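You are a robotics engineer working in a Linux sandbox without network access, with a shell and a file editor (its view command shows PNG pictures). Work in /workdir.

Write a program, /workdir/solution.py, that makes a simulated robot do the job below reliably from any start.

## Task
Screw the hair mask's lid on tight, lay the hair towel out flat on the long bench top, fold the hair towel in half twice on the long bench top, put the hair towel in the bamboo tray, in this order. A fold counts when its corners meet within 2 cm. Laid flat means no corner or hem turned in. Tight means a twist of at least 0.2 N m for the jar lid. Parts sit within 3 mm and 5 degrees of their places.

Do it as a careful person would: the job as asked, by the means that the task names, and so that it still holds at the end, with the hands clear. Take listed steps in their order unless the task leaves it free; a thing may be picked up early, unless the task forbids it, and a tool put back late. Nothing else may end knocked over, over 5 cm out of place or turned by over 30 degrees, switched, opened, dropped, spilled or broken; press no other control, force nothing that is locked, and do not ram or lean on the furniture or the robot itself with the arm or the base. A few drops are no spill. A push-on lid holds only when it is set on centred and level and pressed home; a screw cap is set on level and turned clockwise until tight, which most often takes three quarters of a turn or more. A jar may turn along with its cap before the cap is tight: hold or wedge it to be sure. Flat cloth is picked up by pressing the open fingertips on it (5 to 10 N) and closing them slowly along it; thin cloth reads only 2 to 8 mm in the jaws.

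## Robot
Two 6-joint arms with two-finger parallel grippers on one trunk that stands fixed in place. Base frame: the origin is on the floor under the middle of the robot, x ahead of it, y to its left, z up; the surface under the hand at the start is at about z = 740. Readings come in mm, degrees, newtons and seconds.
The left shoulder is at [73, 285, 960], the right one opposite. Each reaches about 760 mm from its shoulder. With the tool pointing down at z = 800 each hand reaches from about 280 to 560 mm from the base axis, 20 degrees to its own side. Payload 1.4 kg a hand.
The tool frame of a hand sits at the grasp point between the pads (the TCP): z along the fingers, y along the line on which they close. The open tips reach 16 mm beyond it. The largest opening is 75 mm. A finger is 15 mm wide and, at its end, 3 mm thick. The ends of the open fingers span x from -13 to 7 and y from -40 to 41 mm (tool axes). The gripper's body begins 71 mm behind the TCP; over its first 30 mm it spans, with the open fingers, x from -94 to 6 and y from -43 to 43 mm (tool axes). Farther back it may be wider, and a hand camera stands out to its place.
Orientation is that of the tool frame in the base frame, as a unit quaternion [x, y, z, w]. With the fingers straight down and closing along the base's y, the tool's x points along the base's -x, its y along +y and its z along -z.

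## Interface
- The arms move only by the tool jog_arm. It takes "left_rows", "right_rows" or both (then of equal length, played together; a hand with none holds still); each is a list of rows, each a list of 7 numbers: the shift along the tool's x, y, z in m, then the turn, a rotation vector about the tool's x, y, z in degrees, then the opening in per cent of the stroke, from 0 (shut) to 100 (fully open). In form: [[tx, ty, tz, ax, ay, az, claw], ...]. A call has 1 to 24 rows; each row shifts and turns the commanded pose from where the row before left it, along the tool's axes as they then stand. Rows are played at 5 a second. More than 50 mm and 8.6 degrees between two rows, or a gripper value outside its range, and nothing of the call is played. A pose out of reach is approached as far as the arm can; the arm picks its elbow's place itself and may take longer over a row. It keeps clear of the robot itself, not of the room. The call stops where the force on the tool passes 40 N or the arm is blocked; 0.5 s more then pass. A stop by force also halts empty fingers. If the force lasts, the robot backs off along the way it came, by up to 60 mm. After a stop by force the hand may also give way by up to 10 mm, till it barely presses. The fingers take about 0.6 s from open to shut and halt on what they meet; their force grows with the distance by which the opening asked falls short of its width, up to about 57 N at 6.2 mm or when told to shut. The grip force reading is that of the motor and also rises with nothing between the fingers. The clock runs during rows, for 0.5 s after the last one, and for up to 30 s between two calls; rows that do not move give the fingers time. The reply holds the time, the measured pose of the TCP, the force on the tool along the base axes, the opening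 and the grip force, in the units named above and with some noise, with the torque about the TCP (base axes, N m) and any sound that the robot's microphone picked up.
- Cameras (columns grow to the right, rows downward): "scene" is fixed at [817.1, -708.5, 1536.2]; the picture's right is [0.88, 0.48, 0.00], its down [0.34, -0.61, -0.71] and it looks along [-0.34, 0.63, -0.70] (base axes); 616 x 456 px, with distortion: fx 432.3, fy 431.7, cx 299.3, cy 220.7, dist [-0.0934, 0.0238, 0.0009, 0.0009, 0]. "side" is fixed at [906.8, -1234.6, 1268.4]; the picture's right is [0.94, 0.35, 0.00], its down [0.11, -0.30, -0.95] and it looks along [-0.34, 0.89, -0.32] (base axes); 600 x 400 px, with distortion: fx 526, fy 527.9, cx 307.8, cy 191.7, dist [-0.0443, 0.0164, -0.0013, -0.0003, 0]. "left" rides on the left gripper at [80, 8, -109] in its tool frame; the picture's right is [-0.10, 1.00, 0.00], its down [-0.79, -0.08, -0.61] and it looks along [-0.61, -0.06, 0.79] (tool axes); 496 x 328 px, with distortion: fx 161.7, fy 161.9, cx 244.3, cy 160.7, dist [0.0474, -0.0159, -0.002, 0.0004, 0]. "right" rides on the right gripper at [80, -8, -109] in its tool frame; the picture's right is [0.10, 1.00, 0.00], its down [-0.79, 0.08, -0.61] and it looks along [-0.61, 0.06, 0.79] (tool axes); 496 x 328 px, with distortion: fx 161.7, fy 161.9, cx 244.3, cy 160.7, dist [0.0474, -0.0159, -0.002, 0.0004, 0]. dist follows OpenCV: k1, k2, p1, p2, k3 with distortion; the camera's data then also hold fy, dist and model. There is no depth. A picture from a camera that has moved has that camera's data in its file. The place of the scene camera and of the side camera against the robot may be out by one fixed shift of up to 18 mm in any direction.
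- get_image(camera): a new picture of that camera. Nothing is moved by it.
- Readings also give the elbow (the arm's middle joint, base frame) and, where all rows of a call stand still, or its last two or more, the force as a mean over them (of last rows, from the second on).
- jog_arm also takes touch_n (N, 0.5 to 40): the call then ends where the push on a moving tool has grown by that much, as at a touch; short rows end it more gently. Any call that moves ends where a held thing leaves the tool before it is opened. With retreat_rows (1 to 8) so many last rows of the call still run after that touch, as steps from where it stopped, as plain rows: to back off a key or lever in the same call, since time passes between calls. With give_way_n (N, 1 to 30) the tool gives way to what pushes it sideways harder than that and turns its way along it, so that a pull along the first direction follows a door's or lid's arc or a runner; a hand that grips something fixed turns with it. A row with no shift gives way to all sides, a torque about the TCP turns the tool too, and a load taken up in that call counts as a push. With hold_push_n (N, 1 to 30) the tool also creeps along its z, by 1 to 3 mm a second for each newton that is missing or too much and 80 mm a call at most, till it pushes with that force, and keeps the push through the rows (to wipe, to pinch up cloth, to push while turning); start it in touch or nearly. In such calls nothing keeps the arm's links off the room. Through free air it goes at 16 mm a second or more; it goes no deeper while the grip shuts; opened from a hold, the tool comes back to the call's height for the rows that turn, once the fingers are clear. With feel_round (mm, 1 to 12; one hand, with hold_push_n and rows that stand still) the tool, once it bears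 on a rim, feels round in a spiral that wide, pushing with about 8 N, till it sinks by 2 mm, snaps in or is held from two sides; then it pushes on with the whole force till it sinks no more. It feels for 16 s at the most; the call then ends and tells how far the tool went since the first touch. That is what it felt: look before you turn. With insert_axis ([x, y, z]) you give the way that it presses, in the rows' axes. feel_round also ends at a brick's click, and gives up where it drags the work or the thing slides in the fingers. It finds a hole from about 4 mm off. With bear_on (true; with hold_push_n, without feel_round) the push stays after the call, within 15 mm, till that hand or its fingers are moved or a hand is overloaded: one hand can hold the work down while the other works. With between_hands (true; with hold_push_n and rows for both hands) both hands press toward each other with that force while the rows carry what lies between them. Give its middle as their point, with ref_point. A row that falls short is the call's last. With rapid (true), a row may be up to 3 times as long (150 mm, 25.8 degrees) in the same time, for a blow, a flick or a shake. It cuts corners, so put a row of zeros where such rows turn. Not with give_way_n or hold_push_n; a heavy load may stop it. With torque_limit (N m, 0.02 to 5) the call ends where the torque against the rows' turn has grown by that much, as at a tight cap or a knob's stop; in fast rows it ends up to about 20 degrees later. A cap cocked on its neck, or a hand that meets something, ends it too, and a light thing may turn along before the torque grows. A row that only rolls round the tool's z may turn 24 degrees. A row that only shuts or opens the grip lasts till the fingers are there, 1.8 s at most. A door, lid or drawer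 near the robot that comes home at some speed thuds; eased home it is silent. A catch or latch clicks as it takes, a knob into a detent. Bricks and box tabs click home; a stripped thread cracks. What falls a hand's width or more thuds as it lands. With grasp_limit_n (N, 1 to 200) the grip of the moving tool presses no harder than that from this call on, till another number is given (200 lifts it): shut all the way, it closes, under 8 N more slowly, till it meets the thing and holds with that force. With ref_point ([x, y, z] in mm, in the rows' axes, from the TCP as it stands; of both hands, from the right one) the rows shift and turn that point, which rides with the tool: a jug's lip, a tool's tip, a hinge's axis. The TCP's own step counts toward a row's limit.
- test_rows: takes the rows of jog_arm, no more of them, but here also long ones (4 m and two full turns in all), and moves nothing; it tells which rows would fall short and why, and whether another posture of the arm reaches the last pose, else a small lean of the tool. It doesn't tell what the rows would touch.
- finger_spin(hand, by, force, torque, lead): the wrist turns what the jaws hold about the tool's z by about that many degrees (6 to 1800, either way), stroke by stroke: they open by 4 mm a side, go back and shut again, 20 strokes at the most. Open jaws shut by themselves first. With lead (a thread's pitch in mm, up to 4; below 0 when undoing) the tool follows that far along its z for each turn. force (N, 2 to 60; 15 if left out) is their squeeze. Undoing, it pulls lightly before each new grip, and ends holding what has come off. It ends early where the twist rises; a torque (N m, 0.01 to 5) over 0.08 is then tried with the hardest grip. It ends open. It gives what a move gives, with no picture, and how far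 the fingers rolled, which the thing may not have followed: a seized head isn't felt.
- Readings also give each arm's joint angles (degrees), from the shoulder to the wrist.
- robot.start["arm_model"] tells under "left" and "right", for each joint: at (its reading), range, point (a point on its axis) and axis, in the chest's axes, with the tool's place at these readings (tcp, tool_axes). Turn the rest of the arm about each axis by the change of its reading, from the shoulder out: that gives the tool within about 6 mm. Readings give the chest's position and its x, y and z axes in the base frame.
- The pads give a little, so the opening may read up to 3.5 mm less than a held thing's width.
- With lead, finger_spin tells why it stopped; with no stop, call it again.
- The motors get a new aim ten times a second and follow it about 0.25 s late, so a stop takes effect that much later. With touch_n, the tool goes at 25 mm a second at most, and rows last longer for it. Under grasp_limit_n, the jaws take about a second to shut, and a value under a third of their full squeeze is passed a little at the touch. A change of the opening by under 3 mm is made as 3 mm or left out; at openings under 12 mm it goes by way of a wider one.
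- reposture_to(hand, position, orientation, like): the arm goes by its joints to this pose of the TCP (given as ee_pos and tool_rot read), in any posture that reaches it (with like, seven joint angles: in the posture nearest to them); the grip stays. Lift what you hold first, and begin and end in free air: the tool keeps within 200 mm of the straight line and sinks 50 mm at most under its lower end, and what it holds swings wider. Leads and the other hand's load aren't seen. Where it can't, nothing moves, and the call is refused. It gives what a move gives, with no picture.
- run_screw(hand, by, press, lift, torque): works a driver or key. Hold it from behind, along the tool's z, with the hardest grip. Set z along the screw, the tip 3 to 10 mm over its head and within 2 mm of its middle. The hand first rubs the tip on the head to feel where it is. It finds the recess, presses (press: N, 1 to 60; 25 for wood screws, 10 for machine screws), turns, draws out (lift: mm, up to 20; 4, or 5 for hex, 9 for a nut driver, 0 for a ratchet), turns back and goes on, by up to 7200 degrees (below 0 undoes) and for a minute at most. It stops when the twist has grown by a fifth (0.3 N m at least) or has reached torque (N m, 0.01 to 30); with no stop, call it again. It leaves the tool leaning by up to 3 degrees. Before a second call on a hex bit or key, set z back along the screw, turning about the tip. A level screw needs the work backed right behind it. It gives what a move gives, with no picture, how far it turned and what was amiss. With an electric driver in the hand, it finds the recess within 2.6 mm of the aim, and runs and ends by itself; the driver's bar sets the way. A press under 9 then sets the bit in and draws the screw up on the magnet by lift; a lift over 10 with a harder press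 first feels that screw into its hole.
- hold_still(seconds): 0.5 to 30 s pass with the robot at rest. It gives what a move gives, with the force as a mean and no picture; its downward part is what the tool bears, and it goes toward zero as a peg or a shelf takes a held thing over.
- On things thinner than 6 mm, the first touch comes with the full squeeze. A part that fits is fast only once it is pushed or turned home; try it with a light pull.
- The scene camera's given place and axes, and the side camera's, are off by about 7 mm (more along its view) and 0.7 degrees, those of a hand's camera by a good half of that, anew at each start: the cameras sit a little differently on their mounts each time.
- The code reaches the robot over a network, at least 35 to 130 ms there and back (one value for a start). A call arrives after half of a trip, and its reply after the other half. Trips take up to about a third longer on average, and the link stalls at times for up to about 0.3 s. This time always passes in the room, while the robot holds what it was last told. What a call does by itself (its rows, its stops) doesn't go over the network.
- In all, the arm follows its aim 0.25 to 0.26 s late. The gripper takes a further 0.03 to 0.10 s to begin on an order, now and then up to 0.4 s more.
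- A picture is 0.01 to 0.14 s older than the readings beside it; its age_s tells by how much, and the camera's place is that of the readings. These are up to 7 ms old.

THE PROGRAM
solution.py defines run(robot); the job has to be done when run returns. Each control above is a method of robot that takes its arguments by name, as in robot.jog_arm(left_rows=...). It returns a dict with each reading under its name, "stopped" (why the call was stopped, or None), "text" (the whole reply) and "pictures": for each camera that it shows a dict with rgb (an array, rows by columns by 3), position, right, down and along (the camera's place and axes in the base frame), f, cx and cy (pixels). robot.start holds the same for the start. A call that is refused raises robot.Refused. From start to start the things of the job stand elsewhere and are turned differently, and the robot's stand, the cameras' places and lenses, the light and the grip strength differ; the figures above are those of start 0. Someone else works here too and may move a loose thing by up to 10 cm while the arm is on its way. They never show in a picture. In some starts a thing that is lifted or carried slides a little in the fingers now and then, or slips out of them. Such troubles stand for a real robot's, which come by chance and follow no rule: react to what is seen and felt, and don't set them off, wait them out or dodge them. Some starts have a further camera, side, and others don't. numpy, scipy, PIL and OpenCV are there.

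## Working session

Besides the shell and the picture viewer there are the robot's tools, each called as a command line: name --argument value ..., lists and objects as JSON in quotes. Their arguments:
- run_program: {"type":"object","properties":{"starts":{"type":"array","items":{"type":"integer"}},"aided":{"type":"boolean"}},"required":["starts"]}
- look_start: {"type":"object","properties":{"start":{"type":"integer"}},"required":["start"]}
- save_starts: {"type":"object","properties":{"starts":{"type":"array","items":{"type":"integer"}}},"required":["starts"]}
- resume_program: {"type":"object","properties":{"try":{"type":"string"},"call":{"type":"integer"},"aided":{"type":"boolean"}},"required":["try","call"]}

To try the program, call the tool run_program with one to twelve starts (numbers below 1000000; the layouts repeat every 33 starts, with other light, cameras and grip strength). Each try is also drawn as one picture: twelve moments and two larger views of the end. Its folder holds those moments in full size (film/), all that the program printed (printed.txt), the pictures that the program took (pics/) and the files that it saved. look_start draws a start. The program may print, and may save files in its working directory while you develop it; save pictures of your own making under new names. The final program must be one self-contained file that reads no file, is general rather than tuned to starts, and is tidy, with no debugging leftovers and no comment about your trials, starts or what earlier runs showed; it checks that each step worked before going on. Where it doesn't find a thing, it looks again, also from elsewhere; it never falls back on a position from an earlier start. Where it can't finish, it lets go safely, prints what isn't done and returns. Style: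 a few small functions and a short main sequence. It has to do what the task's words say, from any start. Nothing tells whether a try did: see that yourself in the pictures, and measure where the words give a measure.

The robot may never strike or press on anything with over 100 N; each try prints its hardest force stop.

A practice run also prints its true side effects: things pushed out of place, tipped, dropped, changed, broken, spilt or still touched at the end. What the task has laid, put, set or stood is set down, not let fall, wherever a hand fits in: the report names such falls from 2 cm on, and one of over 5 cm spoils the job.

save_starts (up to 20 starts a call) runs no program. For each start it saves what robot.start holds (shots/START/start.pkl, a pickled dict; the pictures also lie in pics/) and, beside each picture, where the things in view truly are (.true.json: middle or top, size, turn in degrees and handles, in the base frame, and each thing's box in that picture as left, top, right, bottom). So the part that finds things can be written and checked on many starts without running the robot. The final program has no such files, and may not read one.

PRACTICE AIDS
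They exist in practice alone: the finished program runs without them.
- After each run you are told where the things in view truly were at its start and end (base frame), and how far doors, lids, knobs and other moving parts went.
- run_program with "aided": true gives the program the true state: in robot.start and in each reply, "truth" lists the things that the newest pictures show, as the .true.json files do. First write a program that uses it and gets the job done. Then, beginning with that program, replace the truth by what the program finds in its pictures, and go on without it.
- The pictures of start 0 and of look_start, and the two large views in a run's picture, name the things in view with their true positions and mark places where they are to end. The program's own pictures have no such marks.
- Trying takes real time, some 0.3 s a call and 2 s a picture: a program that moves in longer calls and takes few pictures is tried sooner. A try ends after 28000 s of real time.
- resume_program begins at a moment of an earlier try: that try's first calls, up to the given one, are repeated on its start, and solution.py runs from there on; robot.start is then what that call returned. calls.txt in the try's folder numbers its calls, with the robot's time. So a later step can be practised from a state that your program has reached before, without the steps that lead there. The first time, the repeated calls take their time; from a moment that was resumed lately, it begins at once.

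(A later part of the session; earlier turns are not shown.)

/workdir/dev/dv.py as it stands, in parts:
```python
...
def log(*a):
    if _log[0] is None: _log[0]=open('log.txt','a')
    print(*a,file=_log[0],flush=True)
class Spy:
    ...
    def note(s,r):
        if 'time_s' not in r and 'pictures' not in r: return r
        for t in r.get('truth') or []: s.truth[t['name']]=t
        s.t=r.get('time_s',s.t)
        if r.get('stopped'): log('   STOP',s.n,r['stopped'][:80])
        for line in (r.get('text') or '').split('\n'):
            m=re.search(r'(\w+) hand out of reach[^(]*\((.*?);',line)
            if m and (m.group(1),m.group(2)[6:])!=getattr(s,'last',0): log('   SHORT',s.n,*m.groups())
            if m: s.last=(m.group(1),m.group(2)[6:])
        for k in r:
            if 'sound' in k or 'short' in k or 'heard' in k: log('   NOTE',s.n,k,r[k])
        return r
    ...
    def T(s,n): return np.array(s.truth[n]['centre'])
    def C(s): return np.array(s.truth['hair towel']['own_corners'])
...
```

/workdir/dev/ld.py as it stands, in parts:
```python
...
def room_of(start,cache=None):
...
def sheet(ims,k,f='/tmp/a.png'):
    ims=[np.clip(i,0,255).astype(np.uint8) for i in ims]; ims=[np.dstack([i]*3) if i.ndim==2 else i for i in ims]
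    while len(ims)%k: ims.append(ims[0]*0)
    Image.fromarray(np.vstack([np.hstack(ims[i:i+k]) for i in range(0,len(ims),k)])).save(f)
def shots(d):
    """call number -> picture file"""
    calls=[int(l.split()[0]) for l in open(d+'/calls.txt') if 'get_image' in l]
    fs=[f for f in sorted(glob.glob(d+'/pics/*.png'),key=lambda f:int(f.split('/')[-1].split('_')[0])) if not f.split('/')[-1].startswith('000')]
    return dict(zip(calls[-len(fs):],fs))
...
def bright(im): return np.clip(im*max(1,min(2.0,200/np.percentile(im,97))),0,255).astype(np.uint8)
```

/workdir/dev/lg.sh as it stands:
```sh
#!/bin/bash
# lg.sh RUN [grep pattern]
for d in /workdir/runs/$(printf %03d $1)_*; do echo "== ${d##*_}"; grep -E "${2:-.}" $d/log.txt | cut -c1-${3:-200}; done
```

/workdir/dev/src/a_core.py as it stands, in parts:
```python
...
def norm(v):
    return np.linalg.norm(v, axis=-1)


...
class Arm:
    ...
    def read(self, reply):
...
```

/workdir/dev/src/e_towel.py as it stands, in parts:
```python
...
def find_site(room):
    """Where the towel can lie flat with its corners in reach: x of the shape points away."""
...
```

```bash
cd /workdir; for d in runs/045_start{13,15,16,23,24} runs/046*; do echo "== $d"; awk '/^FOLD1/{p=1} /PAIRS/&&p{print; p=0} p' $d/log.txt | cut -c1-150 | grep -v FOLD1; done; cut -c1-150 runs/046*/log.txt
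```

```text
== runs/045_start13
  end right -72 66 hem -222
    down [193] (57,216,5) (62,211,8) (53,-222,11) (48,-221,3) top 21.0 tips [   2. -209.    4.   60.]
    straddled [197] (61,202,5) (65,198,8) (49,-227,14) (36,-228,3) top 28.0 tips [   4. -197.    6.    8.]
  dest -64 70 hem 210 inside 61 tilt 7
    up [200] (61,202,5) (65,198,8) (57,26,149) (29,12,134) top 159.0 tips [  8.  48. 136.   6.]
    over [205] (66,207,5) (70,203,9) (61,167,36) (17,154,26) top 56.0 tips [ 12. 187.  23.   6.]
    risen [207] (66,204,3) (70,200,7) (67,230,6) (65,216,20) top 32.0 tips [  7. 188.  77.  50.]
CHECK the second fold [146.  240.3] dent 13 at [ 3.8 17.7] -0.3
    the second fold [209] (57,86,3) (61,82,7) (58,112,6) (55,98,20) top 32.0 tips [-10. -21. 167.  50.]
    PAIRS 01 7 23 20 | 03 21 12 30 | all 30 open 0.27
== runs/045_start15
  end right -70 69 hem -227
    down [334] (67,209,9) (59,207,3) (47,-226,3) (51,-227,9) top 21.0 tips [   2. -214.    4.   60.]
    straddled [338] (67,194,9) (59,194,3) (42,-223,4) (45,-230,16) top 33.0 tips [   6. -203.    5.    9.]
  dest -59 80 hem 203 inside 62 tilt 8
    up [341] (67,194,9) (59,194,3) (52,28,132) (54,25,147) top 154.0 tips [ 13.  40. 130.   7.]
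    over [346] (70,211,11) (61,211,3) (56,166,27) (59,164,41) top 56.0 tips [ 20. 183.  25.   7.]
    risen [348] (69,206,8) (59,205,3) (59,209,22) (62,227,13) top 36.0 tips [ 16. 178.  69.  50.]
CHECK the second fold [148.4 241.2] dent 13 at [ 0.3 17.4] 0.6
    the second fold [350] (55,94,8) (45,93,3) (45,97,22) (48,115,13) top 36.0 tips [ -7. -22. 159.  50.]
    PAIRS 01 11 23 20 | 03 23 12 19 | all 24 open 0.27
== runs/045_start16
  end right -71 70 hem -225
    down [519] (58,-224,4) (66,-221,12) (66,212,7) (57,211,3) top 18.0 tips [   8. -212.   -1.   60.]
    straddled [523] (48,-207,9) (56,-222,15) (68,197,8) (60,197,3) top 34.0 tips [   7. -199.   -1.    7.]
  dest -67 71 hem 212 inside 62 tilt 0
    up [526] (50,32,136) (59,22,150) (68,197,8) (60,197,3) top 160.0 tips [ 13.  43. 130.   7.]
    over [531] (47,175,27) (57,167,40) (70,203,8) (61,203,3) top 53.0 tips [  7. 188.  19.   7.]
    risen [533] (52,212,29) (64,231,10) (70,203,8) (61,203,3) top 41.0 tips [  8. 189.  74.  50.]
CHECK the second fold [148.3 246. ] dent 14 at [ 1.6 18.9] 1.2
    the second fold [535] (47,89,29) (59,108,11) (64,80,8) (56,80,3) top 40.0 tips [ -1. -21. 161.  50.]
    PAIRS 01 29 23 10 | 03 29 12 29 | all 29 open 0.27
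== runs/045_start23
  end right -71 67 hem -227
    down [415] (67,209,8) (59,206,3) (58,-229,6) (58,-226,13) top 19.0 tips [  -4. -214.    4.   60.]
    straddled [419] (67,198,8) (59,197,3) (49,-234,3) (55,-233,12) top 32.0 tips [   2. -201.    5.    8.]
  dest -67 72 hem 216 inside 65 tilt 16
    up [422] (67,198,8) (59,197,3) (64,6,136) (65,5,152) top 161.0 tips [ 10.  37. 140.   8.]
    over [427] (65,204,8) (57,203,3) (66,158,29) (70,163,44) top 50.0 tips [  8. 193.  26.   8.]
    risen [429] (66,203,7) (58,202,3) (78,215,15) (79,228,3) top 34.0 tips [  9. 189.  83.  50.]
CHECK the second fold [159.3 248.4] dent 31 at [-0.4 18.4] -1.1
    the second fold [431] (58,79,7) (51,77,3) (70,91,15) (70,104,3) top 34.0 tips [-10. -31. 173.  50.]
    PAIRS 01 9 23 18 | 03 28 12 27 | all 34 open 0.29
== runs/045_start24
  end right -68 70 hem -226
    down [218] (59,214,4) (62,212,9) (68,-224,12) (64,-222,3) top 17.0 tips [  11. -211.   -0.   60.]
    straddled [222] (62,205,4) (65,201,9) (53,-220,7) (55,-214,3) top 26.0 tips [   9. -199.    1.    9.]
  dest -70 67 hem 216 inside 61 tilt 0
    up [225] (62,205,4) (65,201,9) (51,17,145) (32,5,126) top 158.0 tips [ 10.  40. 135.   8.]
    over [229] (63,207,4) (66,203,9) (46,168,35) (24,157,33) top 60.0 tips [  5. 194.  21.   8.]
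    risen [231] (65,201,3) (68,199,8) (58,223,9) (57,199,31) top 32.0 tips [  6. 195.  80.  50.]
CHECK the second fold [143.9 241.7] dent 22 at [0.3 1.5] 3.4
    the second fold [233] (69,88,3) (71,86,8) (63,111,9) (60,87,31) top 32.0 tips [  5.   4. 169.  50.]
    PAIRS 01 6 23 33 | 03 29 12 26 | all 33 open 0.26
== runs/046_start13
    start [4] (70,219,3) (54,214,9) (65,-215,9) (59,-218,5) top 22.0 tips [  1.  -9. 123.  21.]
  end right -61 73 hem -217
    down [13] (70,219,3) (54,214,9) (65,-215,9) (58,-218,5) top 22.0 tips [   5. -204.    5.   60.]
    straddled [17] (72,206,3) (56,201,9) (61,-217,24) (50,-221,6) top 28.0 tips [  10. -190.    6.    8.]
  dest -62 70 hem 207 inside 64 tilt 10
    up [20] (72,206,3) (56,201,9) (69,35,154) (57,25,139) top 157.0 tips [ 14.  54. 133.   8.]
    over [25] (77,209,3) (61,205,9) (62,156,42) (52,145,29) top 57.0 tips [  8. 171.  24.   8.]
    risen [27] (76,202,3) (60,199,9) (64,206,15) (57,197,21) top 38.0 tips [  8. 169.  77.  50.]
CHECK the second fold [144.1 230.4] dent 12 at [5.7 2.1] 0.6
    the second fold [29] (66,101,3) (50,99,9) (55,105,15) (48,96,21) top 38.0 tips
    PAIRS 01 17 23 13 | 03 26 12 10 | all 26 open 0.27
    low [32] (66,101,3) (50,99,9) (55,105,15) (48,96,21) top 38.0 tips [ 31. 139.  30.  75.]
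ERROR try: job(*boot(robot)) File "solution.py", line 8, in run File "/workdir/dev/src/a_core.py", line 281, in move dv.Trouble: the left hand cannot 
```

```bash
cd /workdir; dev/lg.sh 45 '^tip|^sheet|^hem [01]|^tray|survey|STOP' 120 | cut -c1-110 | sed 's/stopped in row//; s/; the commanded.*//' | awk '{printf "%s | ", $0} /^==/{print ""} NR%3==0{print ""}' | head -120; cat runs/045_start9/printed.txt | tail -5; ls runs/045_start9
```

```text
== start13 | 
survey 24 tray err [-1.7 10.2] | tip [ 561. -187.] corner 2 off [ 9. 15.] z 3 apart 290 | 
tip [501. -57.] corner 0 off [-20.  -1.] z 3 apart 419 | sheet False [ 509.6 -131.1] 15.3 [235.6 468.4] dent 140 blunt 32 | hem 0.94 -28 | 
sheet False [ 545.3 -113.2] 17.9 [276.3 415.8] dent 50 blunt 12 | hem 0.88 0 | sheet True [ 553.1 -133.3] 14.8 [280.3 432.2] dent 14 blunt 7 | 
   STOP 153  7 (left hand): the held thing left the tool | tray (array([515.3, 285.2]), -14) was [470.3 300.2] -14 | == start15 | 

survey 24 tray err [-3.6  3.2] |    STOP 35  5 (right hand): the held thing left the tool | tip [ 538. -166.] corner 2 off [18. 14.] z 3 apart 299 | 
tip [484. -22.] corner 0 off [ 8. 14.] z 20 apart 434 | sheet False [ 456.5 -115.2] 16.2 [235.1 498.1] dent 128 blunt 36 | hem 0.96 -28 | 
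sheet False [484.7 -94.4] 18.2 [288.5 443.1] dent 51 blunt 15 | hem 1.00 0 | sheet False [ 488.1 -114.3] 13.6 [294. 434.] dent 42 blunt 9 | 
hem 1.00 -8 | sheet True [ 490.2 -102. ] 20.4 [287.2 439.8] dent 19 blunt 7 |    STOP 161  7 (left hand): the held thing left the tool | 
tray (array([455.4, 281.2]), 18) was [460.4 286.2] 18 | tip [465. -60.] corner 3 off [14. 10.] z 3 apart 396 | tip [463. -54.] corner 1 off [18. 10.] z 3 apart 403 | 
   STOP 245  7 (left hand): the held thing left the tool |    STOP 246  1 (left hand): the held thing left the tool | sheet False [ 406.1 -151.2] 12.7 [173.3 450.3] dent 61 blunt inf | 
hem 0.85 -16 | sheet True [495.7 -94.3] 21.0 [286.3 437.5] dent 17 blunt 7 |    STOP 298  5 (right hand): the held thing left the tool | 
tray (array([465.4, 286.2]), 16) was [455.4 281.2] 18 | tray (array([460.4, 286.2]), 18) was [465.4 286.2] 16 | == start16 | 

survey 24 tray err [-12.7   3.8] |    STOP 34  5 (right hand): the held thing left the tool | tip [ 516. -161.] corner 2 off [23.  6.] z 3 apart 319 | 
tip [426. -81.] corner 0 off [ 85. -39.] z 3 apart 400 | tip [462. -75.] corner 3 off [6. 6.] z 7 apart 400 | sheet False [ 417.8 -165.3] 7.1 [216.8 414.3] dent 103 blunt inf | 
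hem 0.90 -28 | sheet False [534.  -97.3] 29.8 [219.9 433.6] dent 125 blunt 13 | hem 0.79 32 | 
sheet False [ 434.8 -166.5] 5.7 [272.6 424.3] dent 117 blunt inf | hem 0.91 -36 | sheet False [ 555.3 -112.4] 37.9 [268.  432.9] dent 115 blunt 18 | 
hem 0.99 28 | sheet False [ 450.2 -165.1] 9.5 [274.5 435.7] dent 111 blunt 41 | hem 0.98 -20 | 
sheet True [ 493.5 -115.2] 25.2 [280.3 445.4] dent 18 blunt 7 | tray (array([435.3, 282.8]), 6) was [435.3 282.8] 6 | tip [ 416. -103.] corner 0 off [ 5. 17.] z 33 apart 377 | 
   STOP 355  6 (right hand): the held thing left the tool | tip [458. -55.] corner 2 off [10.  9.] z 8 apart 419 | sheet False [ 461.4 -119.6] 26.1 [221.8 474.9] dent 120 blunt 23 | 
hem 0.81 36 | sheet False [ 491.2 -138.3] 26.3 [287.1 432.3] dent 50 blunt 33 | hem 0.89 -4 | 
sheet False [ 487.4 -120.5] 28.5 [277.7 435. ] dent 32 blunt 32 | hem 0.97 4 | sheet True [ 494.8 -128.6] 27.2 [283.1 439.3] dent 15 blunt 7 | 
tray (array([450.3, 282.8]), 6) was [435.3 282.8] 6 | tray (array([435.3, 282.8]), 6) was [450.3 282.8] 6 | == start23 | 

survey 24 tray err [0.8 7. ] | tip [ 544. -107.] corner 2 off [6. 5.] z 3 apart 308 | tip [434.  35.] corner 0 off [4. 4.] z 3 apart 442 | 
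sheet False [434.5 -66.4] 9.9 [174.4 447.9] dent 81 blunt 27 | hem 0.98 -20 | sheet False [480.1 -32.2] 14.3 [271.  435.1] dent 31 blunt 20 | 
hem 0.95 0 | sheet False [499.  -58.3] 11.0 [296.6 426.9] dent 32 blunt 7 | hem 0.99 4 | 
sheet False [485.1 -53.6] 16.4 [277.5 437.4] dent 26 blunt 7 | hem 0.97 4 | sheet False [498.6 -52.6] 13.0 [282.9 427.1] dent 22 blunt 7 | 
hem 1.00 0 | sheet False [493.2 -55. ] 16.0 [276.3 438.5] dent 19 blunt 7 | hem 0.98 0 | 
tray (array([438.8, 334. ]), 4) was [438.8 334. ] 6 | tip [548.  -98.7] corner 2 off [-31.   17.7] z 3 apart 420 | tip [390. -22.] corner 0 off [51. -4.] z 3 apart 401 | 
sheet False [445.1 -73.3] 12.2 [182.  420.2] dent 48 blunt 18 | hem 0.87 -20 | sheet False [536.7 -48.8] 8.7 [236.4 495.1] dent 125 blunt 43 | 
hem 0.84 -40 | sheet False [478.  -59.3] 19.8 [272.6 432.4] dent 26 blunt 10 | hem 0.99 4 | 
sheet True [496.1 -62.5] 15.8 [272.3 436.5] dent 18 blunt 8 | tray (array([418.8, 354. ]), 8) was [438.8 334. ] 4 | == start24 | 

survey 24 tray err [-6.6 -1.9] | tip [ 498. -191.] corner 2 off [17. 12.] z 3 apart 315 | tip [462. -57.] corner 0 off [ 7. 10.] z 6 apart 448 | 
sheet False [ 429.5 -182.9] 18.8 [156.9 505. ] dent 103 blunt inf | hem 0.98 -4 | sheet False [ 535.9 -128.1] 21.3 [237.5 491.6] dent 145 blunt 24 | 
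hem 0.67 -24 | sheet False [ 479.1 -141.1] 23.4 [311.4 428.9] dent 193 blunt 19 | hem 0.96 36 | 
sheet False [ 482.6 -143. ] 23.2 [311.5 424.9] dent 193 blunt 25 | hem 0.81 0 | sheet True [ 501.5 -152.9] 24.7 [277.5 433.2] dent 12 blunt 7 | 
tray (array([468.4, 268.1]), -2) was [458.4 258.1] -2 | == start28 | 
survey 24 tray err [3.8 5.3] | 
tip [ 534. -146.] corner 2 off [2. 5.] z 3 apart 312 | tip [418.  -8.] corner 0 off [5. 2.] z 7 apart 452 | sheet False [ 466.8 -112.1] 11.9 [198.5 501.8] dent 112 blunt 32 | 
hem 0.94 -24 | sheet True [ 506.5 -110.1] 14.0 [277.5 440.9] dent 10 blunt 7 | tray (array([419.8, 314.3]), -14) was [419.8 314.3] -12 | 
tip [501. -75.] corner 3 off [18.  2.] z 3 apart 389 | tip [567. -39.] corner 1 off [-2.  4.] z 8 apart 433 |    STOP 200  7 (left hand): the held thing left the tool | 
sheet False [ 436.2 -127.9] 15.0 [171.3 451.4] dent 91 blunt 35 | hem 0.90 16 | sheet False [514.5 -89.2] 10.5 [275.2 439.7] dent 40 blunt 9 | 
hem 0.99 -8 | sheet True [ 503.9 -107.7] 14.7 [276.3 439.6] dent 10 blunt 7 | tray (array([424.8, 314.3]), -12) was [419.8 314.3] -14 | 
== start32 | 
survey 24 tray err [8.3 5.9] | tip [ 512. -164.] corner 2 off [4. 9.] z 3 apart 307 | 
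tip [510. -56.] corner 0 off [0. 8.] z 3 apart 416 | sheet False [ 438.  -140.1] 16.4 [177.4 476.3] dent 106 blunt 39 | hem 0.95 -20 | 
sheet False [ 490.6 -120. ] 21.9 [287.2 440.7] dent 63 blunt 44 | hem 0.90 0 | sheet False [ 493.6 -126.1] 20.6 [252.4 445.6] dent 20 blunt 13 | 
hem 1.00 -4 | sheet False [ 509.9 -112.4] 21.1 [241.2 435.7] dent 24 blunt 20 | hem 0.97 0 | 
sheet False [ 500.7 -121.7] 19.4 [279.4 441.9] dent 38 blunt 15 | hem 1.00 0 | sheet False [495.2 -95.6] 18.4 [275.8 438.9] dent 62 blunt 40 | 
hem 0.89 0 | tray (array([473.3, 304.9]), -10) was [473.3 304.9] -10 | tip [492. -48.] corner 2 off [3. 6.] z 3 apart 422 | 
tip [428. -38.] corner 0 off [-1.  6.] z 3 apart 439 | sheet False [ 467.1 -133.4] 19.3 [224.4 475.7] dent 148 blunt 31 | hem 0.91 -24 | 
sheet False [ 536.6 -124.5] 25.5 [314.4 451.2] dent 48 blunt 12 | hem 0.93 4 | sheet False [ 498.2 -108.6] 18.4 [287.1 433.9] dent 25 blunt 7 | 
hem 0.99 -4 | sheet False [ 512.9 -122.7] 23.5 [279.5 438.7] dent 19 blunt 13 | hem 0.98 4 | 
sheet False [ 492.6 -126. ] 16.1 [284.2 436. ] dent 29 blunt 8 | hem 1.00 -8 | sheet False [ 502.2 -114.6] 23.6 [280.8 440.3] dent 35 blunt 30 | 
hem 0.98 0 | tray (array([473.3, 304.9]), -10) was [473.3 304.9] -10 | == start5 | 

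survey 24 tray err [-2.7  2.3] | tip [ 558. -109.] corner 2 off [-1. 12.] z 3 apart 319 | tip [458.  35.] corner 0 off [-7. 10.] z 10 apart 457 | 
sheet False [478.2 -75.3] 17.0 [234.8 462.5] dent 150 blunt 34 | hem 0.98 -24 | sheet True [512.9 -77.8] 22.0 [278.2 432.9] dent 15 blunt 6 | 
tray (array([425.3, 307.3]), 14) was [435.3 317.3] 12 |    STOP 181  4 (left hand): the held thing left the tool | == start9 | 

survey 24 tray err [-1.2  5.9] |    STOP 36  4 (right hand): the held thing left the tool | tip [ 548. -209.] corner 2 off [-5.  6.] z 3 apart 339 | 
tip [ 524. -119.] corner 0 off [20. -1.] z 8 apart 432 | sheet False [ 461.9 -203.9] 25.1 [199.7 454.4] dent 71 blunt 23 | hem 0.97 -16 | 
sheet False [ 572.7 -179.7] 16.2 [244.  485.4] dent 112 blunt 32 | hem 0.91 -36 | sheet False [ 508.9 -191.8] 23.2 [270.5 426. ] dent 72 blunt 14 | 
hem 0.96 12 | tray (array([436.8, 227.9]), 4) was [456.8 192.9] 0 | tip [492. -72.] corner 3 off [ 12. -13.] z 3 apart 429 | 
tip [548. -44.] corner 1 off [ 15. -14.] z 3 apart 454 | sheet False [ 476.1 -168. ] -4.0 [256.6 452.9] dent 120 blunt 20 | hem 0.95 -28 | 
sheet True [ 552.9 -167. ] 15.9 [281.9 439.3] dent 17 blunt 9 | tray (array([436.8, 227.9]), 4) was [436.8 227.9] 4 | calls.txt
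film
film.png
log.txt
pics
printed.txt
solution.py
```

```bash
cd /workdir; for d in runs/045_*; do echo -n "${d##*_}: "; grep -A3 -E '^end (left|right)' $d/log.txt | grep -E "^pinch" | sed -E "s/pinch \[\('(.)[a-z]+', ([0-9.]+), ([0-9]+)\)\]/\1\2/" | tr '\n' ' '; echo; done; python - <<'E'
import json,glob
import re
t=open('/workdir/runs/045_start9/calls.txt').read().split('\n')
print(len(t)); print('\n'.join(x[:150] for x in t[:5]))
E
grep -n -B12 -A3 TROUBLE runs/045_start9/log.txt | head -40 | cut -c1-170
```

```text
start13: r9.5 r6.6 l7.5 
start15: r8.6 r4.1 l5.8 r7.7 r7.9 l4.6 
start16: r8.2 r3.9 r7.4 l5.5 r7.8 r3.9 l3.9 
start23: r8.4 r6.1 l4.2 l4.2 r8.4 l8.0 
start24: r7.6 r6.7 l7.3 
start28: r10.0 r5.9 l8.1 r7.4 r8.5 l3.0 
start32: r8.5 r6.9 l6.2 r6.7 r6.4 l7.1 
start5: r8.5 r4.1 l8.3 l9.5 
start9: r11.3 r6.3 l7.0 r7.1 r4.6 l6.9 
354
1 1.8 s jog_arm
2 1.9 s get_image
3 2.0 s get_image
4 3.2 s jog_arm
5 3.3 s get_image
58-edge [144 t212 r777] towel (523,32,75) (563,32,285) (715,-307,280) (754,-333,86) 0.22 top 313.0
59-laid [145 t217 r796] towel (460,25,3) (331,-66,10) (456,-409,2) (709,-332,3) 0.77 top 30.0
60-released [148 t221 r813] towel (460,25,3) (333,-43,9) (462,-431,3) (709,-331,3) 0.81 top 30.0
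61-sheet False [ 508.9 -191.8] 23.2 [270.5 426. ] dent 72 blunt 14
62-    [154 t225 r823] towel (460,25,3) (333,-43,9) (462,-431,3) (709,-331,3) 0.81 top 30.0
63-hem 0.96 12
64-hem end left [475.    9.5] corner 0 off [-15.   15.5] z 3
65-hem end right [ 697.5 -312.4] corner 3 off [ 11.5 -18.6] z 3
66-hem end left [495.   -2.5] corner 0 off [-35.   27.5] z 3
67-hem end right [ 657.5 -310.4] corner 3 off [ 51.5 -20.6] z 3
68-hem end left [491.    3.5] corner 0 off [-31.   21.5] z 3
69-hem end right [ 743.5 -314.4] corner 3 off [-34.5 -16.6] z 3
70:TROUBLE 163 the right hand cannot reach the towel
71-    [163 t232 r838] towel (460,25,3) (333,-43,9) (462,-431,3) (709,-331,3) 0.81 top 30.0
72-tray (array([436.8, 227.9]), 4) was [456.8 192.9] 0
73-end right [328.3 -44.1] [347.3 -61. ] corner 1 off [4.7 1.1] z 9
--
129-  pinched right -123 120 hem -208 excess 14.1 gap 4.4
130-    pinched [313] (113,219,3) (-118,220,5) (-130,-211,3) (106,-215,3) top 16.0 tips [  8. 191.   9.   5.] [  -6. -190.    6.    4.]
131-  hover right -121 132 mid 5.1 hem -212
132-  touch right -127 123 hem -215 excess -14.0
133-pinch [('right', 5.6, 30)]
134-  pinched right -126 120 hem -213 excess -4.5 gap 5.6
135-    pinched [328] (113,219,3) (-118,220,5) (-132,-210,3) (110,-215,3) top 16.0 tips [  8. 192.   9.   5.] [   1. -191.    6.    6.]
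136-    up [329] (97,225,26) (86,224,23) (33,-204,31) (113,-196,45) top 156.0 tips [ 98. 203. 148.   5.] [  92. -180.  149.    5.]
137-    over [335] (-2,224,8) (-7,219,3) (-15,-218,3) (-7,-209,8) top 34.0 tips [-113.  204.   16.    5.] [-112. -186.   22.    5.]
138-CHECK the first fold [150.  454.6] dent 34 at [-0.2 -3.3] 0.7
139-    the first fold [340] (49,217,8) (44,212,3) (32,-224,4) (38,-216,8) top 30.0 tips [ -7. 144. 168.  22.] [   0. -116.  174.   22.]
140-    PAIRS 01 8 23 11 | 03 433 12 436 | all 441 open 0.51
141:TROUBLE 340 the corners do not meet after the first fold
142-    [340 t494 r1708] towel (473,43,8) (470,37,3) (583,-384,4) (587,-375,8) 0.51 top 30.0
143-tray (array([436.8, 227.9]), 4) was [436.8 227.9] 4
144-ERROR File "/workdir/dev/src/g_main.py", line 21, in tidy_towel File "/workdir/dev/src/f_fold.py", line 133, in fold_lengthwise File "/workdir/dev/src/f_fold.py", lin
```

View /workdir/runs/045_start9/film.png

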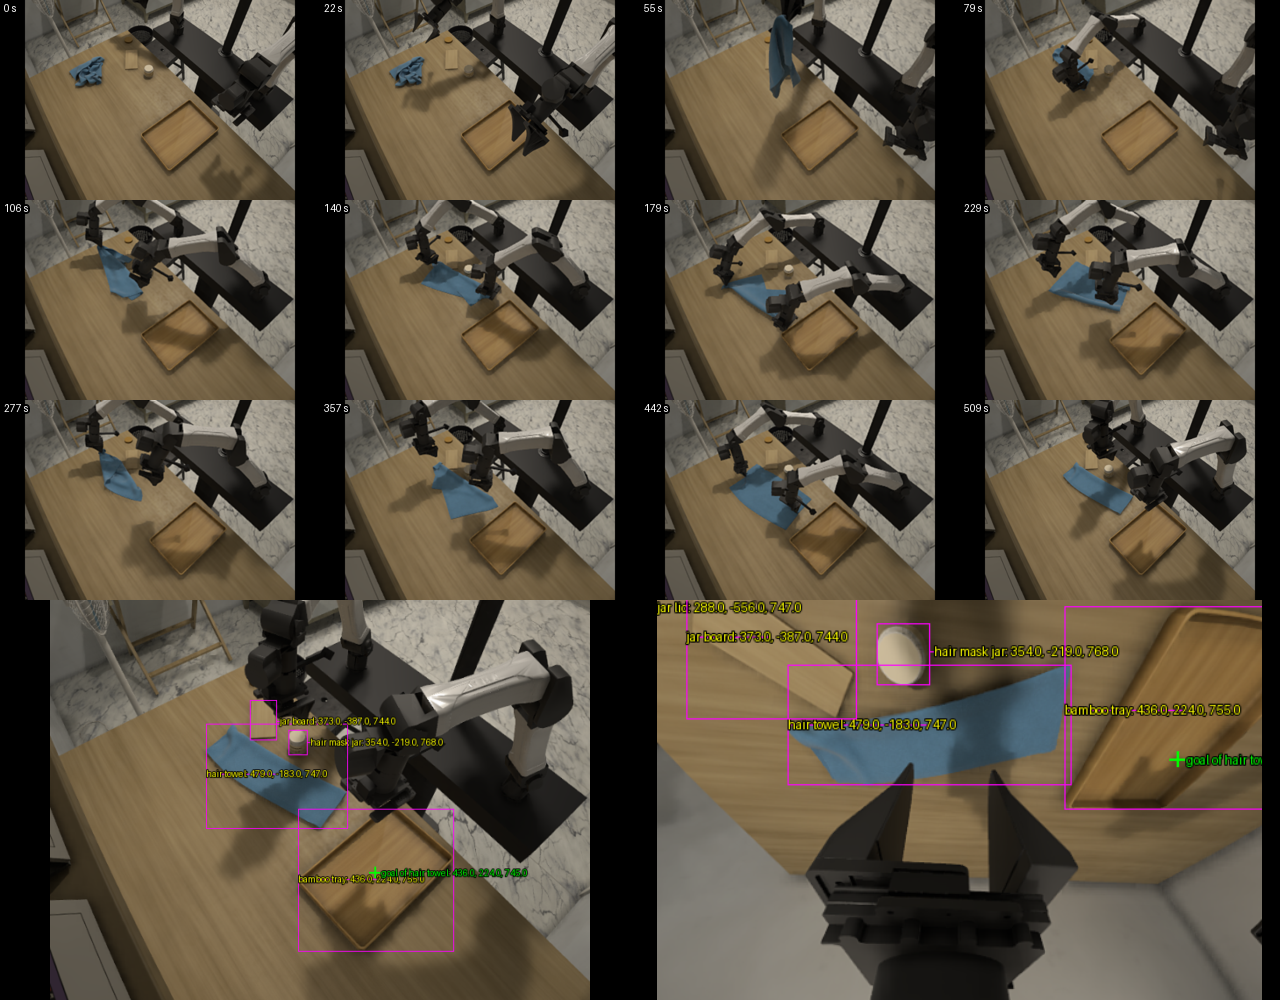

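```bash
cd /workdir; sed -n 30,60p runs/045_start9/log.txt | cut -c1-150; awk '$2>175 && $2<222' runs/045_start9/calls.txt | tr '\n' ';' | sed 's/ s / /g; s/jog_arm/j/g; s/get_image/P/g'
```

```text
pinch [('left', 5.3, 15), ('right', 5.0, 13)]
   stretch 145.62837586395375 146.9542510061606 [5.1, 4.7]
   stretch 157.62837586395375 157.68475408697574 [5.1, 4.7]
   stretch 169.62837586395375 169.52643834604334 [5.1, 4.7]
   stretch 181.62837586395375 182.59278853417126 [5.1, 4.7]
   stretch 193.62837586395375 194.29432763814117 [5.1, 4.7]
   stretch 205.62837586395375 205.1123416910777 [5.1, 4.7]
   stretch 217.62837586395375 216.32779213962888 [5.1, 4.7]
   stretch 229.62837586395375 226.58249177279822 [5.1, 4.7]
   stretch 241.62837586395375 234.20747437235795 [5.2, 4.7]
   stretch 253.62837586395375 241.40141762482517 [5.2, 4.7]
edge [112 t174 r651] towel (309,-153,129) (307,-13,294) (387,-342,148) (490,-472,284) 0.24 top 312.0
laid [113 t179 r668] towel (420,-110,3) (591,73,39) (491,-317,3) (739,-363,4) 0.58 top 54.0
released [116 t183 r688] towel (416,-116,3) (593,84,4) (495,-318,3) (746,-370,3) 0.62 top 29.0
sheet False [ 572.7 -179.7] 16.2 [244.  485.4] dent 112 blunt 32
    [122 t187 r697] towel (416,-116,3) (593,84,4) (495,-318,3) (746,-371,3) 0.62 top 29.0
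hem 0.91 -36
hem end left [597.7  54.2] corner 1 off [-4.7 29.8] z 4
hem end right [ 516.4 -295. ] corner 2 off [-21.4 -23. ] z 3
hem end left [569.7  66.2] corner 1 off [23.3 17.8] z 4
hem end right [ 516.4 -297. ] corner 2 off [-21.4 -21. ] z 3
hem end left [613.7  46.2] corner 1 off [-20.7  37.8] z 4
hem end right [ 516.4 -299. ] corner 2 off [-21.4 -19. ] z 3
pinch [('left', 7.4, 28), ('right', 7.1, 2)]
   stretch 170.4334301366879 170.95024534023304 [4.3, 3.5]
   stretch 182.4334301366879 180.09337592645122 [4.3, 3.6]
   stretch 194.4334301366879 185.1829013486617 [4.3, 3.6]
   stretch 206.4334301366879 188.58956270732858 [4.3, 3.6]
edge [144 t212 r777] towel (523,32,75) (563,32,285) (715,-307,280) (754,-333,86) 0.22 top 313.0
laid [145 t217 r796] towel (460,25,3) (331,-66,10) (456,-409,2) (709,-332,3) 0.77 top 30.0
released [148 t221 r813] towel (460,25,3) (333,-43,9) (462,-431,3) (709,-331,3) 0.81 top 30.0
113 179.1 j;114 180.1 j;115 181.9 j;116 182.9 j;117 185.1 j;118 185.2 P;119 185.3 P;120 186.7 j;121 186.8 P;122 186.8 P;123 191.7 j;124 191.8 P;125 191.9 P;126 192.9 j;127 193.0 P;128 193.1 P;129 193.9 j;130 194.0 P;131 194.1 P;132 195.8 j;133 196.6 j;134 197.4 j;135 198.3 j;136 199.3 j;137 200.5 j;138 203.0 j;139 204.0 j;140 207.8 j;141 209.3 j;142 210.3 j;143 211.3 j;144 212.3 j;145 217.0 j;146 218.0 j;147 219.9 j;148 220.9 j;
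```

```bash
cd /workdir; cat > dev/tmp.py <<'E'
from ld import *
d='/workdir/runs/045_start9'
fs=[(c,f) for c,f in shots(d).items() if 100<c<156 and 'left' in f]
ims=[]
for c,f in fs:
    im=cv2.resize(bright(np.array(Image.open(f).convert('RGB'))),(372,246),interpolation=cv2.INTER_AREA); cv2.putText(im,str(c),(4,14),0,0.5,(255,255,0),1); ims.append(im)
sheet(ims,4)
E
python dev/tmp.py
```

```text
(no output)
```

View /tmp/a.png

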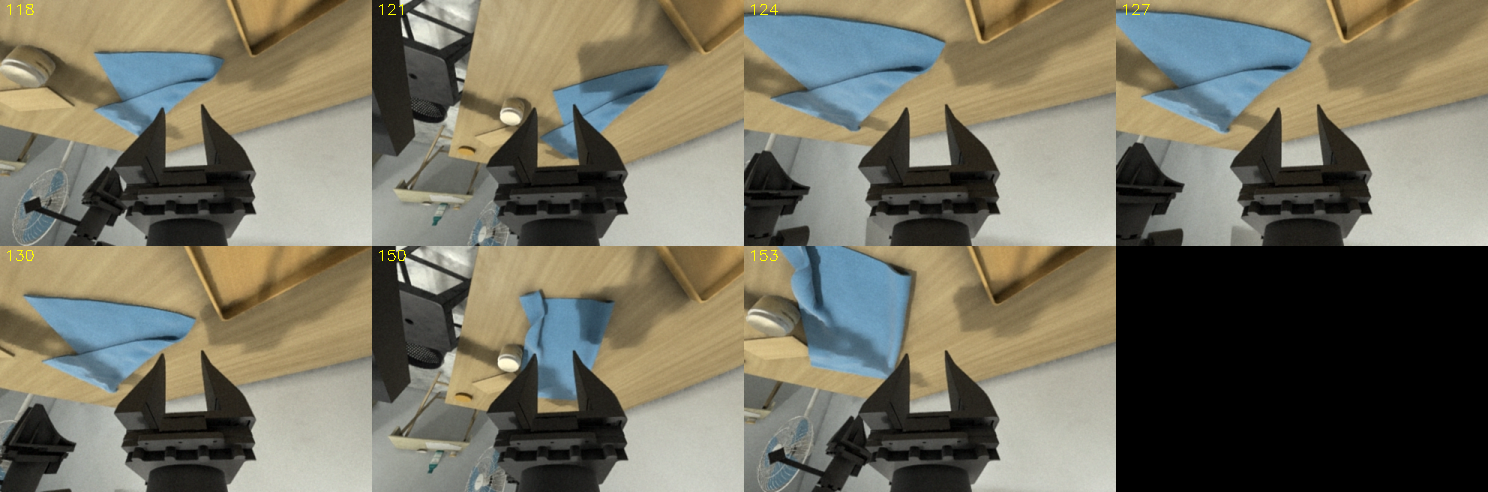

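```bash
cd /workdir; cat > dev/tmp.py <<'E'
from ld import *
import re
for d in sorted(glob.glob('/workdir/runs/045_*')):
    L=open(d+'/log.txt').read().split('\n'); n=int(d.split('start')[-1]); room=room_of(n); site=find_site(room)
    print('==',n,site.centre[:2],site.yaw)
    for i,l in enumerate(L):
        if l.startswith('edge'):
            g=lambda s:np.array([[int(x) for x in m] for m in re.findall(r'\((-?\d+),(-?\d+),(-?\d+)\)',s)],float)
            E=g(l); rel=[x for x in L[i:i+6] if x.startswith('released')][0]; R=g(rel); sh=[x for x in L[i:i+8] if x.startswith(('sheet','TROU'))][0]
            f=lambda C:np.c_[(np.c_[C[:,:2],C[:,2]*0+740]-site.centre)@site.axes,C[:,2]]
            E,R=f(E),f(R); o=np.argsort(E[:,2]); lo=sorted(o[:2],key=lambda k:-E[k,1]); hi=sorted(o[2:],key=lambda k:-E[k,1])
            side=-np.sign(E[hi,0].mean()); s=lambda C:' '.join('(%4d,%4d,%3d)'%tuple(c) for c in C*[side,1,1])
            print('%+d'%side,'hang',s(E[lo]),'| trail',s(R[lo]),'held',s(R[hi]),rel.split(') ')[-1][:4],sh[-17:])
E
python dev/tmp.py
```

```text
== 13 [ 541. -119.] 15
+1 hang (-203, 221,105) (-199,-100, 89) | trail (-119, 212,  3) (-108, -97,  9) held ( 137, 205,  3) ( 139,-176, 19) 0.88  dent 50 blunt 12
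-1 hang (-173, 197, 72) (-253,-196,115) | trail (-146, 200,  3) (-130,-235,  5) held ( 117, 203,  4) ( 131,-224,  3) 1.0  ] dent 14 blunt 7
== 15 [492. -98.] 20
+1 hang (-167, 231, 83) (-162,-195, 61) | trail (-119, 233,  3) ( -94,-195,  3) held ( 139, 218,  3) ( 120,-215,  3) 0.97  dent 51 blunt 15
-1 hang (-165, 200, 76) (-167,-227,126) | trail (-142, 191,  3) ( -89,-240, 11) held ( 119, 216,  3) ( 121,-205,  3) 0.96 ] dent 42 blunt 9
+1 hang (-155, 209, 89) (-165,-216, 91) | trail (-120, 219,  3) (-131,-217,  3) held ( 134, 215,  3) ( 128,-212,  8) 1.0  ] dent 19 blunt 7
+1 hang (-162, 223, 80) (-197,-205, 61) | trail (-119, 221,  9) (-122,-214,  3) held ( 142, 218,  3) ( 136,-210,  3) 1.0  ] dent 17 blunt 7
== 16 [ 492. -119.] 25
+1 hang (-212, 194,142) (-128,-110,229) | trail ( -65, 190, 13) ( 168, -88,  5) held ( 103, 225,  3) ( 163,-106,  9) 0.55 dent 125 blunt 13
-1 hang (-216, 156,100) (-197,-169,201) | trail (-130, 130,  3) (   7,-165,  5) held ( 116, 224,  4) (  39,-159, 15) 0.69 ent 117 blunt inf
+1 hang (-188, 163, 93) (-105,-173,216) | trail (-105, 159,  5) ( 100,-124,  3) held ( 151, 211,  3) ( 167,-149,  3) 0.61 dent 115 blunt 18
-1 hang (-185, 166, 96) (-184,-236,186) | trail (-133, 140,  3) (  -1,-267,  5) held ( 116, 218,  3) (  27,-171,  8) 0.84 dent 111 blunt 41
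+1 hang (-180, 220, 84) (-188,-206, 81) | trail (-108, 222,  3) (-122,-214,  4) held ( 149, 211,  3) ( 141,-220,  5) 1.0  ] dent 18 blunt 7
+1 hang (-131, 182, 49) (-194,-216, 75) | trail ( -80, 188,  3) (-123,-234,  3) held ( 135, 191,  7) ( 140,-223,  7) 0.96  dent 50 blunt 33
-1 hang (-199, 234,118) (-183,-192, 71) | trail (-116, 224,  3) (-140,-210,  7) held (  95, 185,  3) ( 123,-227,  3) 1.0   dent 32 blunt 32
+1 hang (-156, 199, 88) (-192,-228, 95) | trail (-127, 202,  3) (-112,-234,  3) held ( 134, 207,  3) ( 147,-223,  7) 1.0  ] dent 15 blunt 7
== 23 [492. -49.] 15
+1 hang (-194, 237, 77) (-237,-167, 94) | trail (-125, 237,  4) (-127,-183, 12) held ( 135, 236,  3) ( 134,-195,  9) 0.99  dent 31 blunt 20
-1 hang (-165, 206, 80) (-190,-211, 94) | trail (-142, 198,  3) (-118,-235,  9) held ( 120, 214,  3) ( 145,-215,  3) 0.99 ] dent 32 blunt 7
+1 hang (-153, 211, 74) (-175,-215, 78) | trail (-126, 209,  3) (-122,-222,  3) held ( 132, 207,  3) ( 133,-220,  8) 0.98 ] dent 26 blunt 7
-1 hang (-177, 210, 76) (-189,-212, 83) | trail (-143, 208,  3) (-132,-227,  4) held ( 119, 212,  3) ( 130,-217,  4) 1.0  ] dent 22 blunt 7
+1 hang (-143, 201, 85) (-180,-226, 97) | trail (-122, 206,  3) (-116,-229,  3) held ( 138, 210,  3) ( 142,-221,  5) 1.0  ] dent 19 blunt 7
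-1 hang (-176, 218, 88) (-177,-213, 89) | trail (-145, 212,  3) (-133,-226,  3) held ( 116, 212,  3) ( 130,-216,  4) 1.0   come to lie flat
+1 hang (-197, 104,144) (-194, -86,148) | trail ( -61,  81,  4) ( -58,-107,  3) held ( 157, 229,  3) ( 132,-272, 10) 0.62 dent 125 blunt 43
-1 hang (-139, 189, 89) (-179,-236,104) | trail ( -89, 220,  3) (-133,-214,  6) held ( 161, 189,  8) ( 130,-230,  3) 0.98  dent 26 blunt 10
+1 hang (-188, 195, 89) (-181,-229,102) | trail (-121, 201,  4) (-112,-234,  3) held ( 136, 206,  3) ( 142,-224,  6) 0.99 ] dent 18 blunt 8
== 24 [ 492. -147.] 25
+1 hang (-179, 103,165) (-188,-109,114) | trail ( -13,  92,  8) ( -72,-113,  3) held ( 115, 246,  3) ( 139,-256,  3) 0.54 dent 145 blunt 24
-1 hang (-110,  20,261) (-178,-195, 53) | trail ( 154,  11,  7) (-136,-209,  5) held ( 125, 229,  3) ( 125,-203,  5) 0.7  dent 193 blunt 19
-1 hang (-140, 202, 76) (-220,-216, 92) | trail (-143, 206,  3) (-137,-230,  4) held ( 121, 208,  3) ( 126,-226,  6) 1.0  ] dent 12 blunt 7
== 28 [506. -98.] 15
+1 hang (-200, 218, 88) (-170,-210, 59) | trail (-126, 208,  3) (-136,-226,  3) held ( 135, 200,  3) ( 126,-235,  5) 1.0  ] dent 10 blunt 7
+1 hang (-148, 222,135) (-178,-193, 72) | trail ( -88, 231,  3) (-137,-202,  3) held (  69, 198,  3) ( 126,-222,  5) 0.92 ] dent 40 blunt 9
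-1 hang (-147, 207, 84) (-182,-210, 92) | trail (-127, 205,  6) (-121,-230,  6) held ( 136, 208,  3) ( 139,-226,  3) 1.0  ] dent 10 blunt 7
== 32 [ 492. -112.] 20
+1 hang (-164, 203, 67) (-197, -79,100) | trail (-135, 212,  3) (-113,-127, 11) held ( 126, 214,  3) ( 123,-215,  7) 0.95  dent 63 blunt 44
-1 hang (-180, 223, 83) (-158,-200, 66) | trail ( -70, 208,  3) ( -60,-226,  3) held ( 127, 210,  4) ( 127,-218, 17) 0.88  dent 20 blunt 13
+1 hang (-208, 211,118) (-202,-211,127) | trail ( -99, 211,  3) ( -90,-222,  3) held (  83, 209, 11) (  76,-202,  3) 0.84  dent 24 blunt 20
-1 hang (-112, 189, 77) (-138,-210, 67) | trail ( -80, 198,  3) (-118,-231,  3) held ( 128, 211,  3) ( 140,-220,  3) 0.96  dent 38 blunt 15
+1 hang (-192, 233,105) (-162,-186, 54) | trail (-106, 238,  3) ( -66,-109,  3) held ( 109, 214,  3) ( 123,-203,  4) 0.93  dent 62 blunt 40
-1 hang (-148, 186, 87) (-208,-225,168) | trail (-129, 167,  3) ( -45,-257,  6) held ( 132, 218,  3) ( 124,-167,  3) 0.92  come to lie flat
+1 hang (-190, 206, 88) (-224,-115, 90) | trail (-125, 187,  6) (-106,-226,  4) held ( 136, 201,  3) ( 155,-212,  3) 0.94  dent 48 blunt 12
-1 hang (-181, 222, 87) (-192,-197,103) | trail (-136, 218,  3) (-113,-216,  5) held ( 128, 224,  5) ( 145,-208,  3) 1.0  ] dent 25 blunt 7
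+1 hang (-157, 204, 79) (-182,-224, 85) | trail (-127, 197,  3) (-103,-238,  3) held ( 131, 212,  3) ( 139,-214,  6) 0.97  dent 19 blunt 13
-1 hang (-183, 219, 96) (-192,-196,114) | trail (-134, 197,  3) ( -90,-234,  7) held ( 126, 215,  3) ( 167,-202,  6) 0.97 ] dent 29 blunt 8
+1 hang (-188, 216, 76) (-181,-213, 78) | trail (-128, 208,  4) (-107,-202,  3) held ( 130, 221,  4) ( 144,-203,  6) 0.98  dent 35 blunt 30
-1 hang (-167, 209, 96) (-186,-208,135) | trail (-139, 183,  3) ( -88,-249,  7) held ( 127, 205,  4) ( 131,-194,  3) 0.96  come to lie flat
== 5 [506. -63.] 20
+1 hang (-181, 205, 80) (-241,-185,101) | trail (-133, 196,  4) (-108,-238,  6) held ( 129, 210,  3) ( 146,-214, 13) 0.99 ] dent 15 blunt 6
== 9 [ 520. -189.] 20
+1 hang (-185, 105,129) (-177, -98,148) | trail ( -72, 104,  3) ( -67,-112,  3) held ( 161, 231,  4) ( 150,-247,  3) 0.62 dent 112 blunt 32
-1 hang ( -78, 206, 75) (-170,-215, 86) | trail ( -16, 221,  3) (-129,-198,  3) held ( 125, 201,  9) ( 137,-207,  3) 0.81  dent 72 blunt 14
+1 hang (-134, 241, 74) (-148,-183, 87) | trail ( -81, 240,  3) (-104,-196,  3) held ( 174, 216,  3) ( 154,-205,  3) 0.99 ] dent 17 blunt 9
```

```bash
cd /workdir; cat solution.py; python - <<'E'
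import re
p='dev/dv.py'; s=open(p).read()
s=s.replace("""        for t in r.get('truth') or []: s.truth[t['name']]=t
""","""        for t in r.get('truth') or []:
            s.truth[t['name']]=t
            if t['name'] in('bamboo tray','jar board'):
                was=s.__dict__.setdefault('was',{}).setdefault(t['name'],t['centre'])
                if norm(np.array(was)-t['centre'])>2.5: log('   MOVED',s.n,t['name'],np.array(t['centre'])-was); s.was[t['name']]=t['centre']
""")
open(p,'w').write(s)
E
sed -n 1,3p runs/039_start13/calls.txt; tail -3 runs/039_start13/calls.txt
```

```text
import sys; sys.path.insert(0,'/workdir/dev')
from tw import *
@guard
def run(S,room,b):
    G['b']=b; box=strip_box(S); box=Shape(box.centre,box.yaw,(131,436)); LOC(box,'start')
    p=fold_across(room,box,1); low_look(S,room,p,'low')
    a=b.left; a.grip=0; T=leaning(p.yaw,0)
    b.move({a:[(at(p.point([45,0]),70),T),(at(p.point([45,0]),35),T)]}); b.settle([a])
    b.move({a:(at(p.point([45,0]),12),T)},speed=25,push=1.5); LOC(p,'touch')
    b.move({a:(at(p.point([50,100]),12),T)},speed=60,push=1.5); LOC(p,'wiped'); pic(S,'left')
    b.move({a:(at(p.point([50,100]),70),T)}); LOC(p,'up'); low_look(S,room,p,'low')
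1 3.1 s jog_arm
2 5.3 s jog_arm
3 5.4 s get_image
112 164.5 s get_image
113 168.2 s jog_arm
114 168.2 s get_image
```

```bash
cd /workdir; cat > dev/tmp.py <<'E'
from ld import *
import re
ims=[]
for d in ['045_start13','045_start15','045_start16','045_start23','045_start24','046_start13']:
    d='/workdir/runs/'+d; T=open(d+'/log.txt').read(); S=shots(d)
    i=T.rfind('CHECK the second fold'); n=int(re.findall(r'straddled \[(\d+)',T[:i])[-1]); m=int(re.findall(r'the second fold \[(\d+)',T[i:])[0])
    for c in (n+1,m):
        im=bright(np.array(Image.open(S[c]).convert('RGB')))
        im=im[40:240,98:398] if c==n+1 else im[0:200,98:398]
        im=cv2.resize(im,(450,300),interpolation=cv2.INTER_CUBIC); cv2.putText(im,d[-10:]+' %d'%c,(4,14),0,0.5,(255,255,0),1); ims.append(im)
sheet(ims,4)
E
python dev/tmp.py
```

```text
Traceback (most recent call last):
  File "/workdir/dev/tmp.py", line 8, in <module>
    im=bright(np.array(Image.open(S[c]).convert('RGB')))
                                  ~^^^
KeyError: 146
```

View /tmp/a.png

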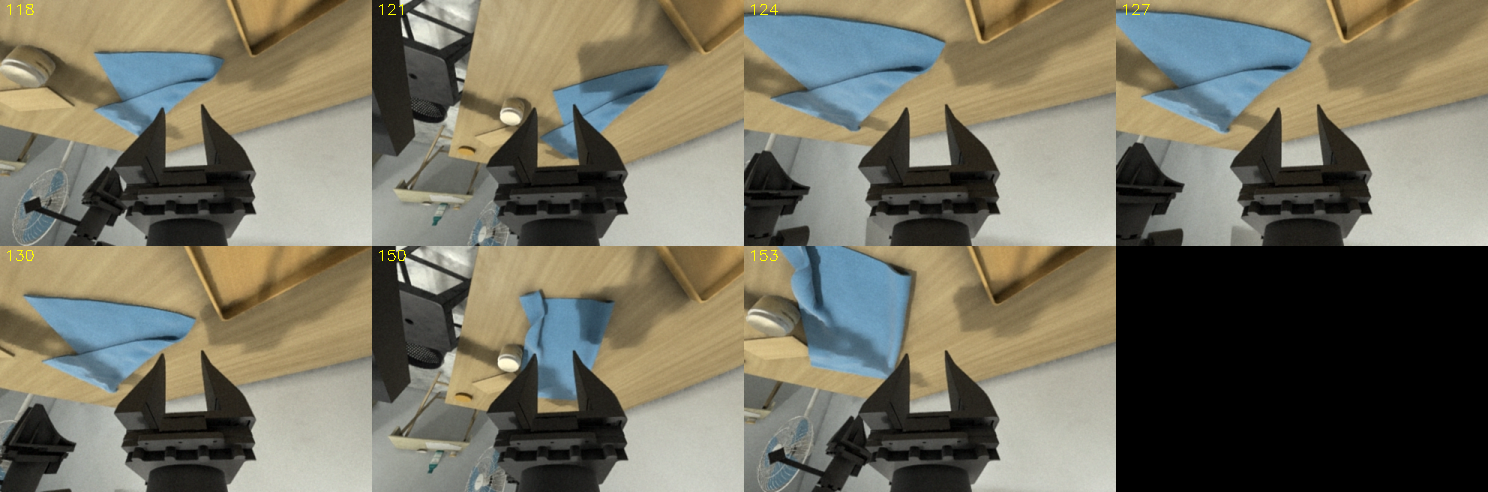

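```bash
cd /workdir; sed -i "s/    for c in (n+1,m):/    o=114 if '046' in d else 0; n+=o; m+=o\n    for c in (n+1,m):/; s/Image.open(S\[c\])/Image.open(before(d,c)[0])/" dev/tmp.py; python dev/tmp.py
```

```text
(no output)
```

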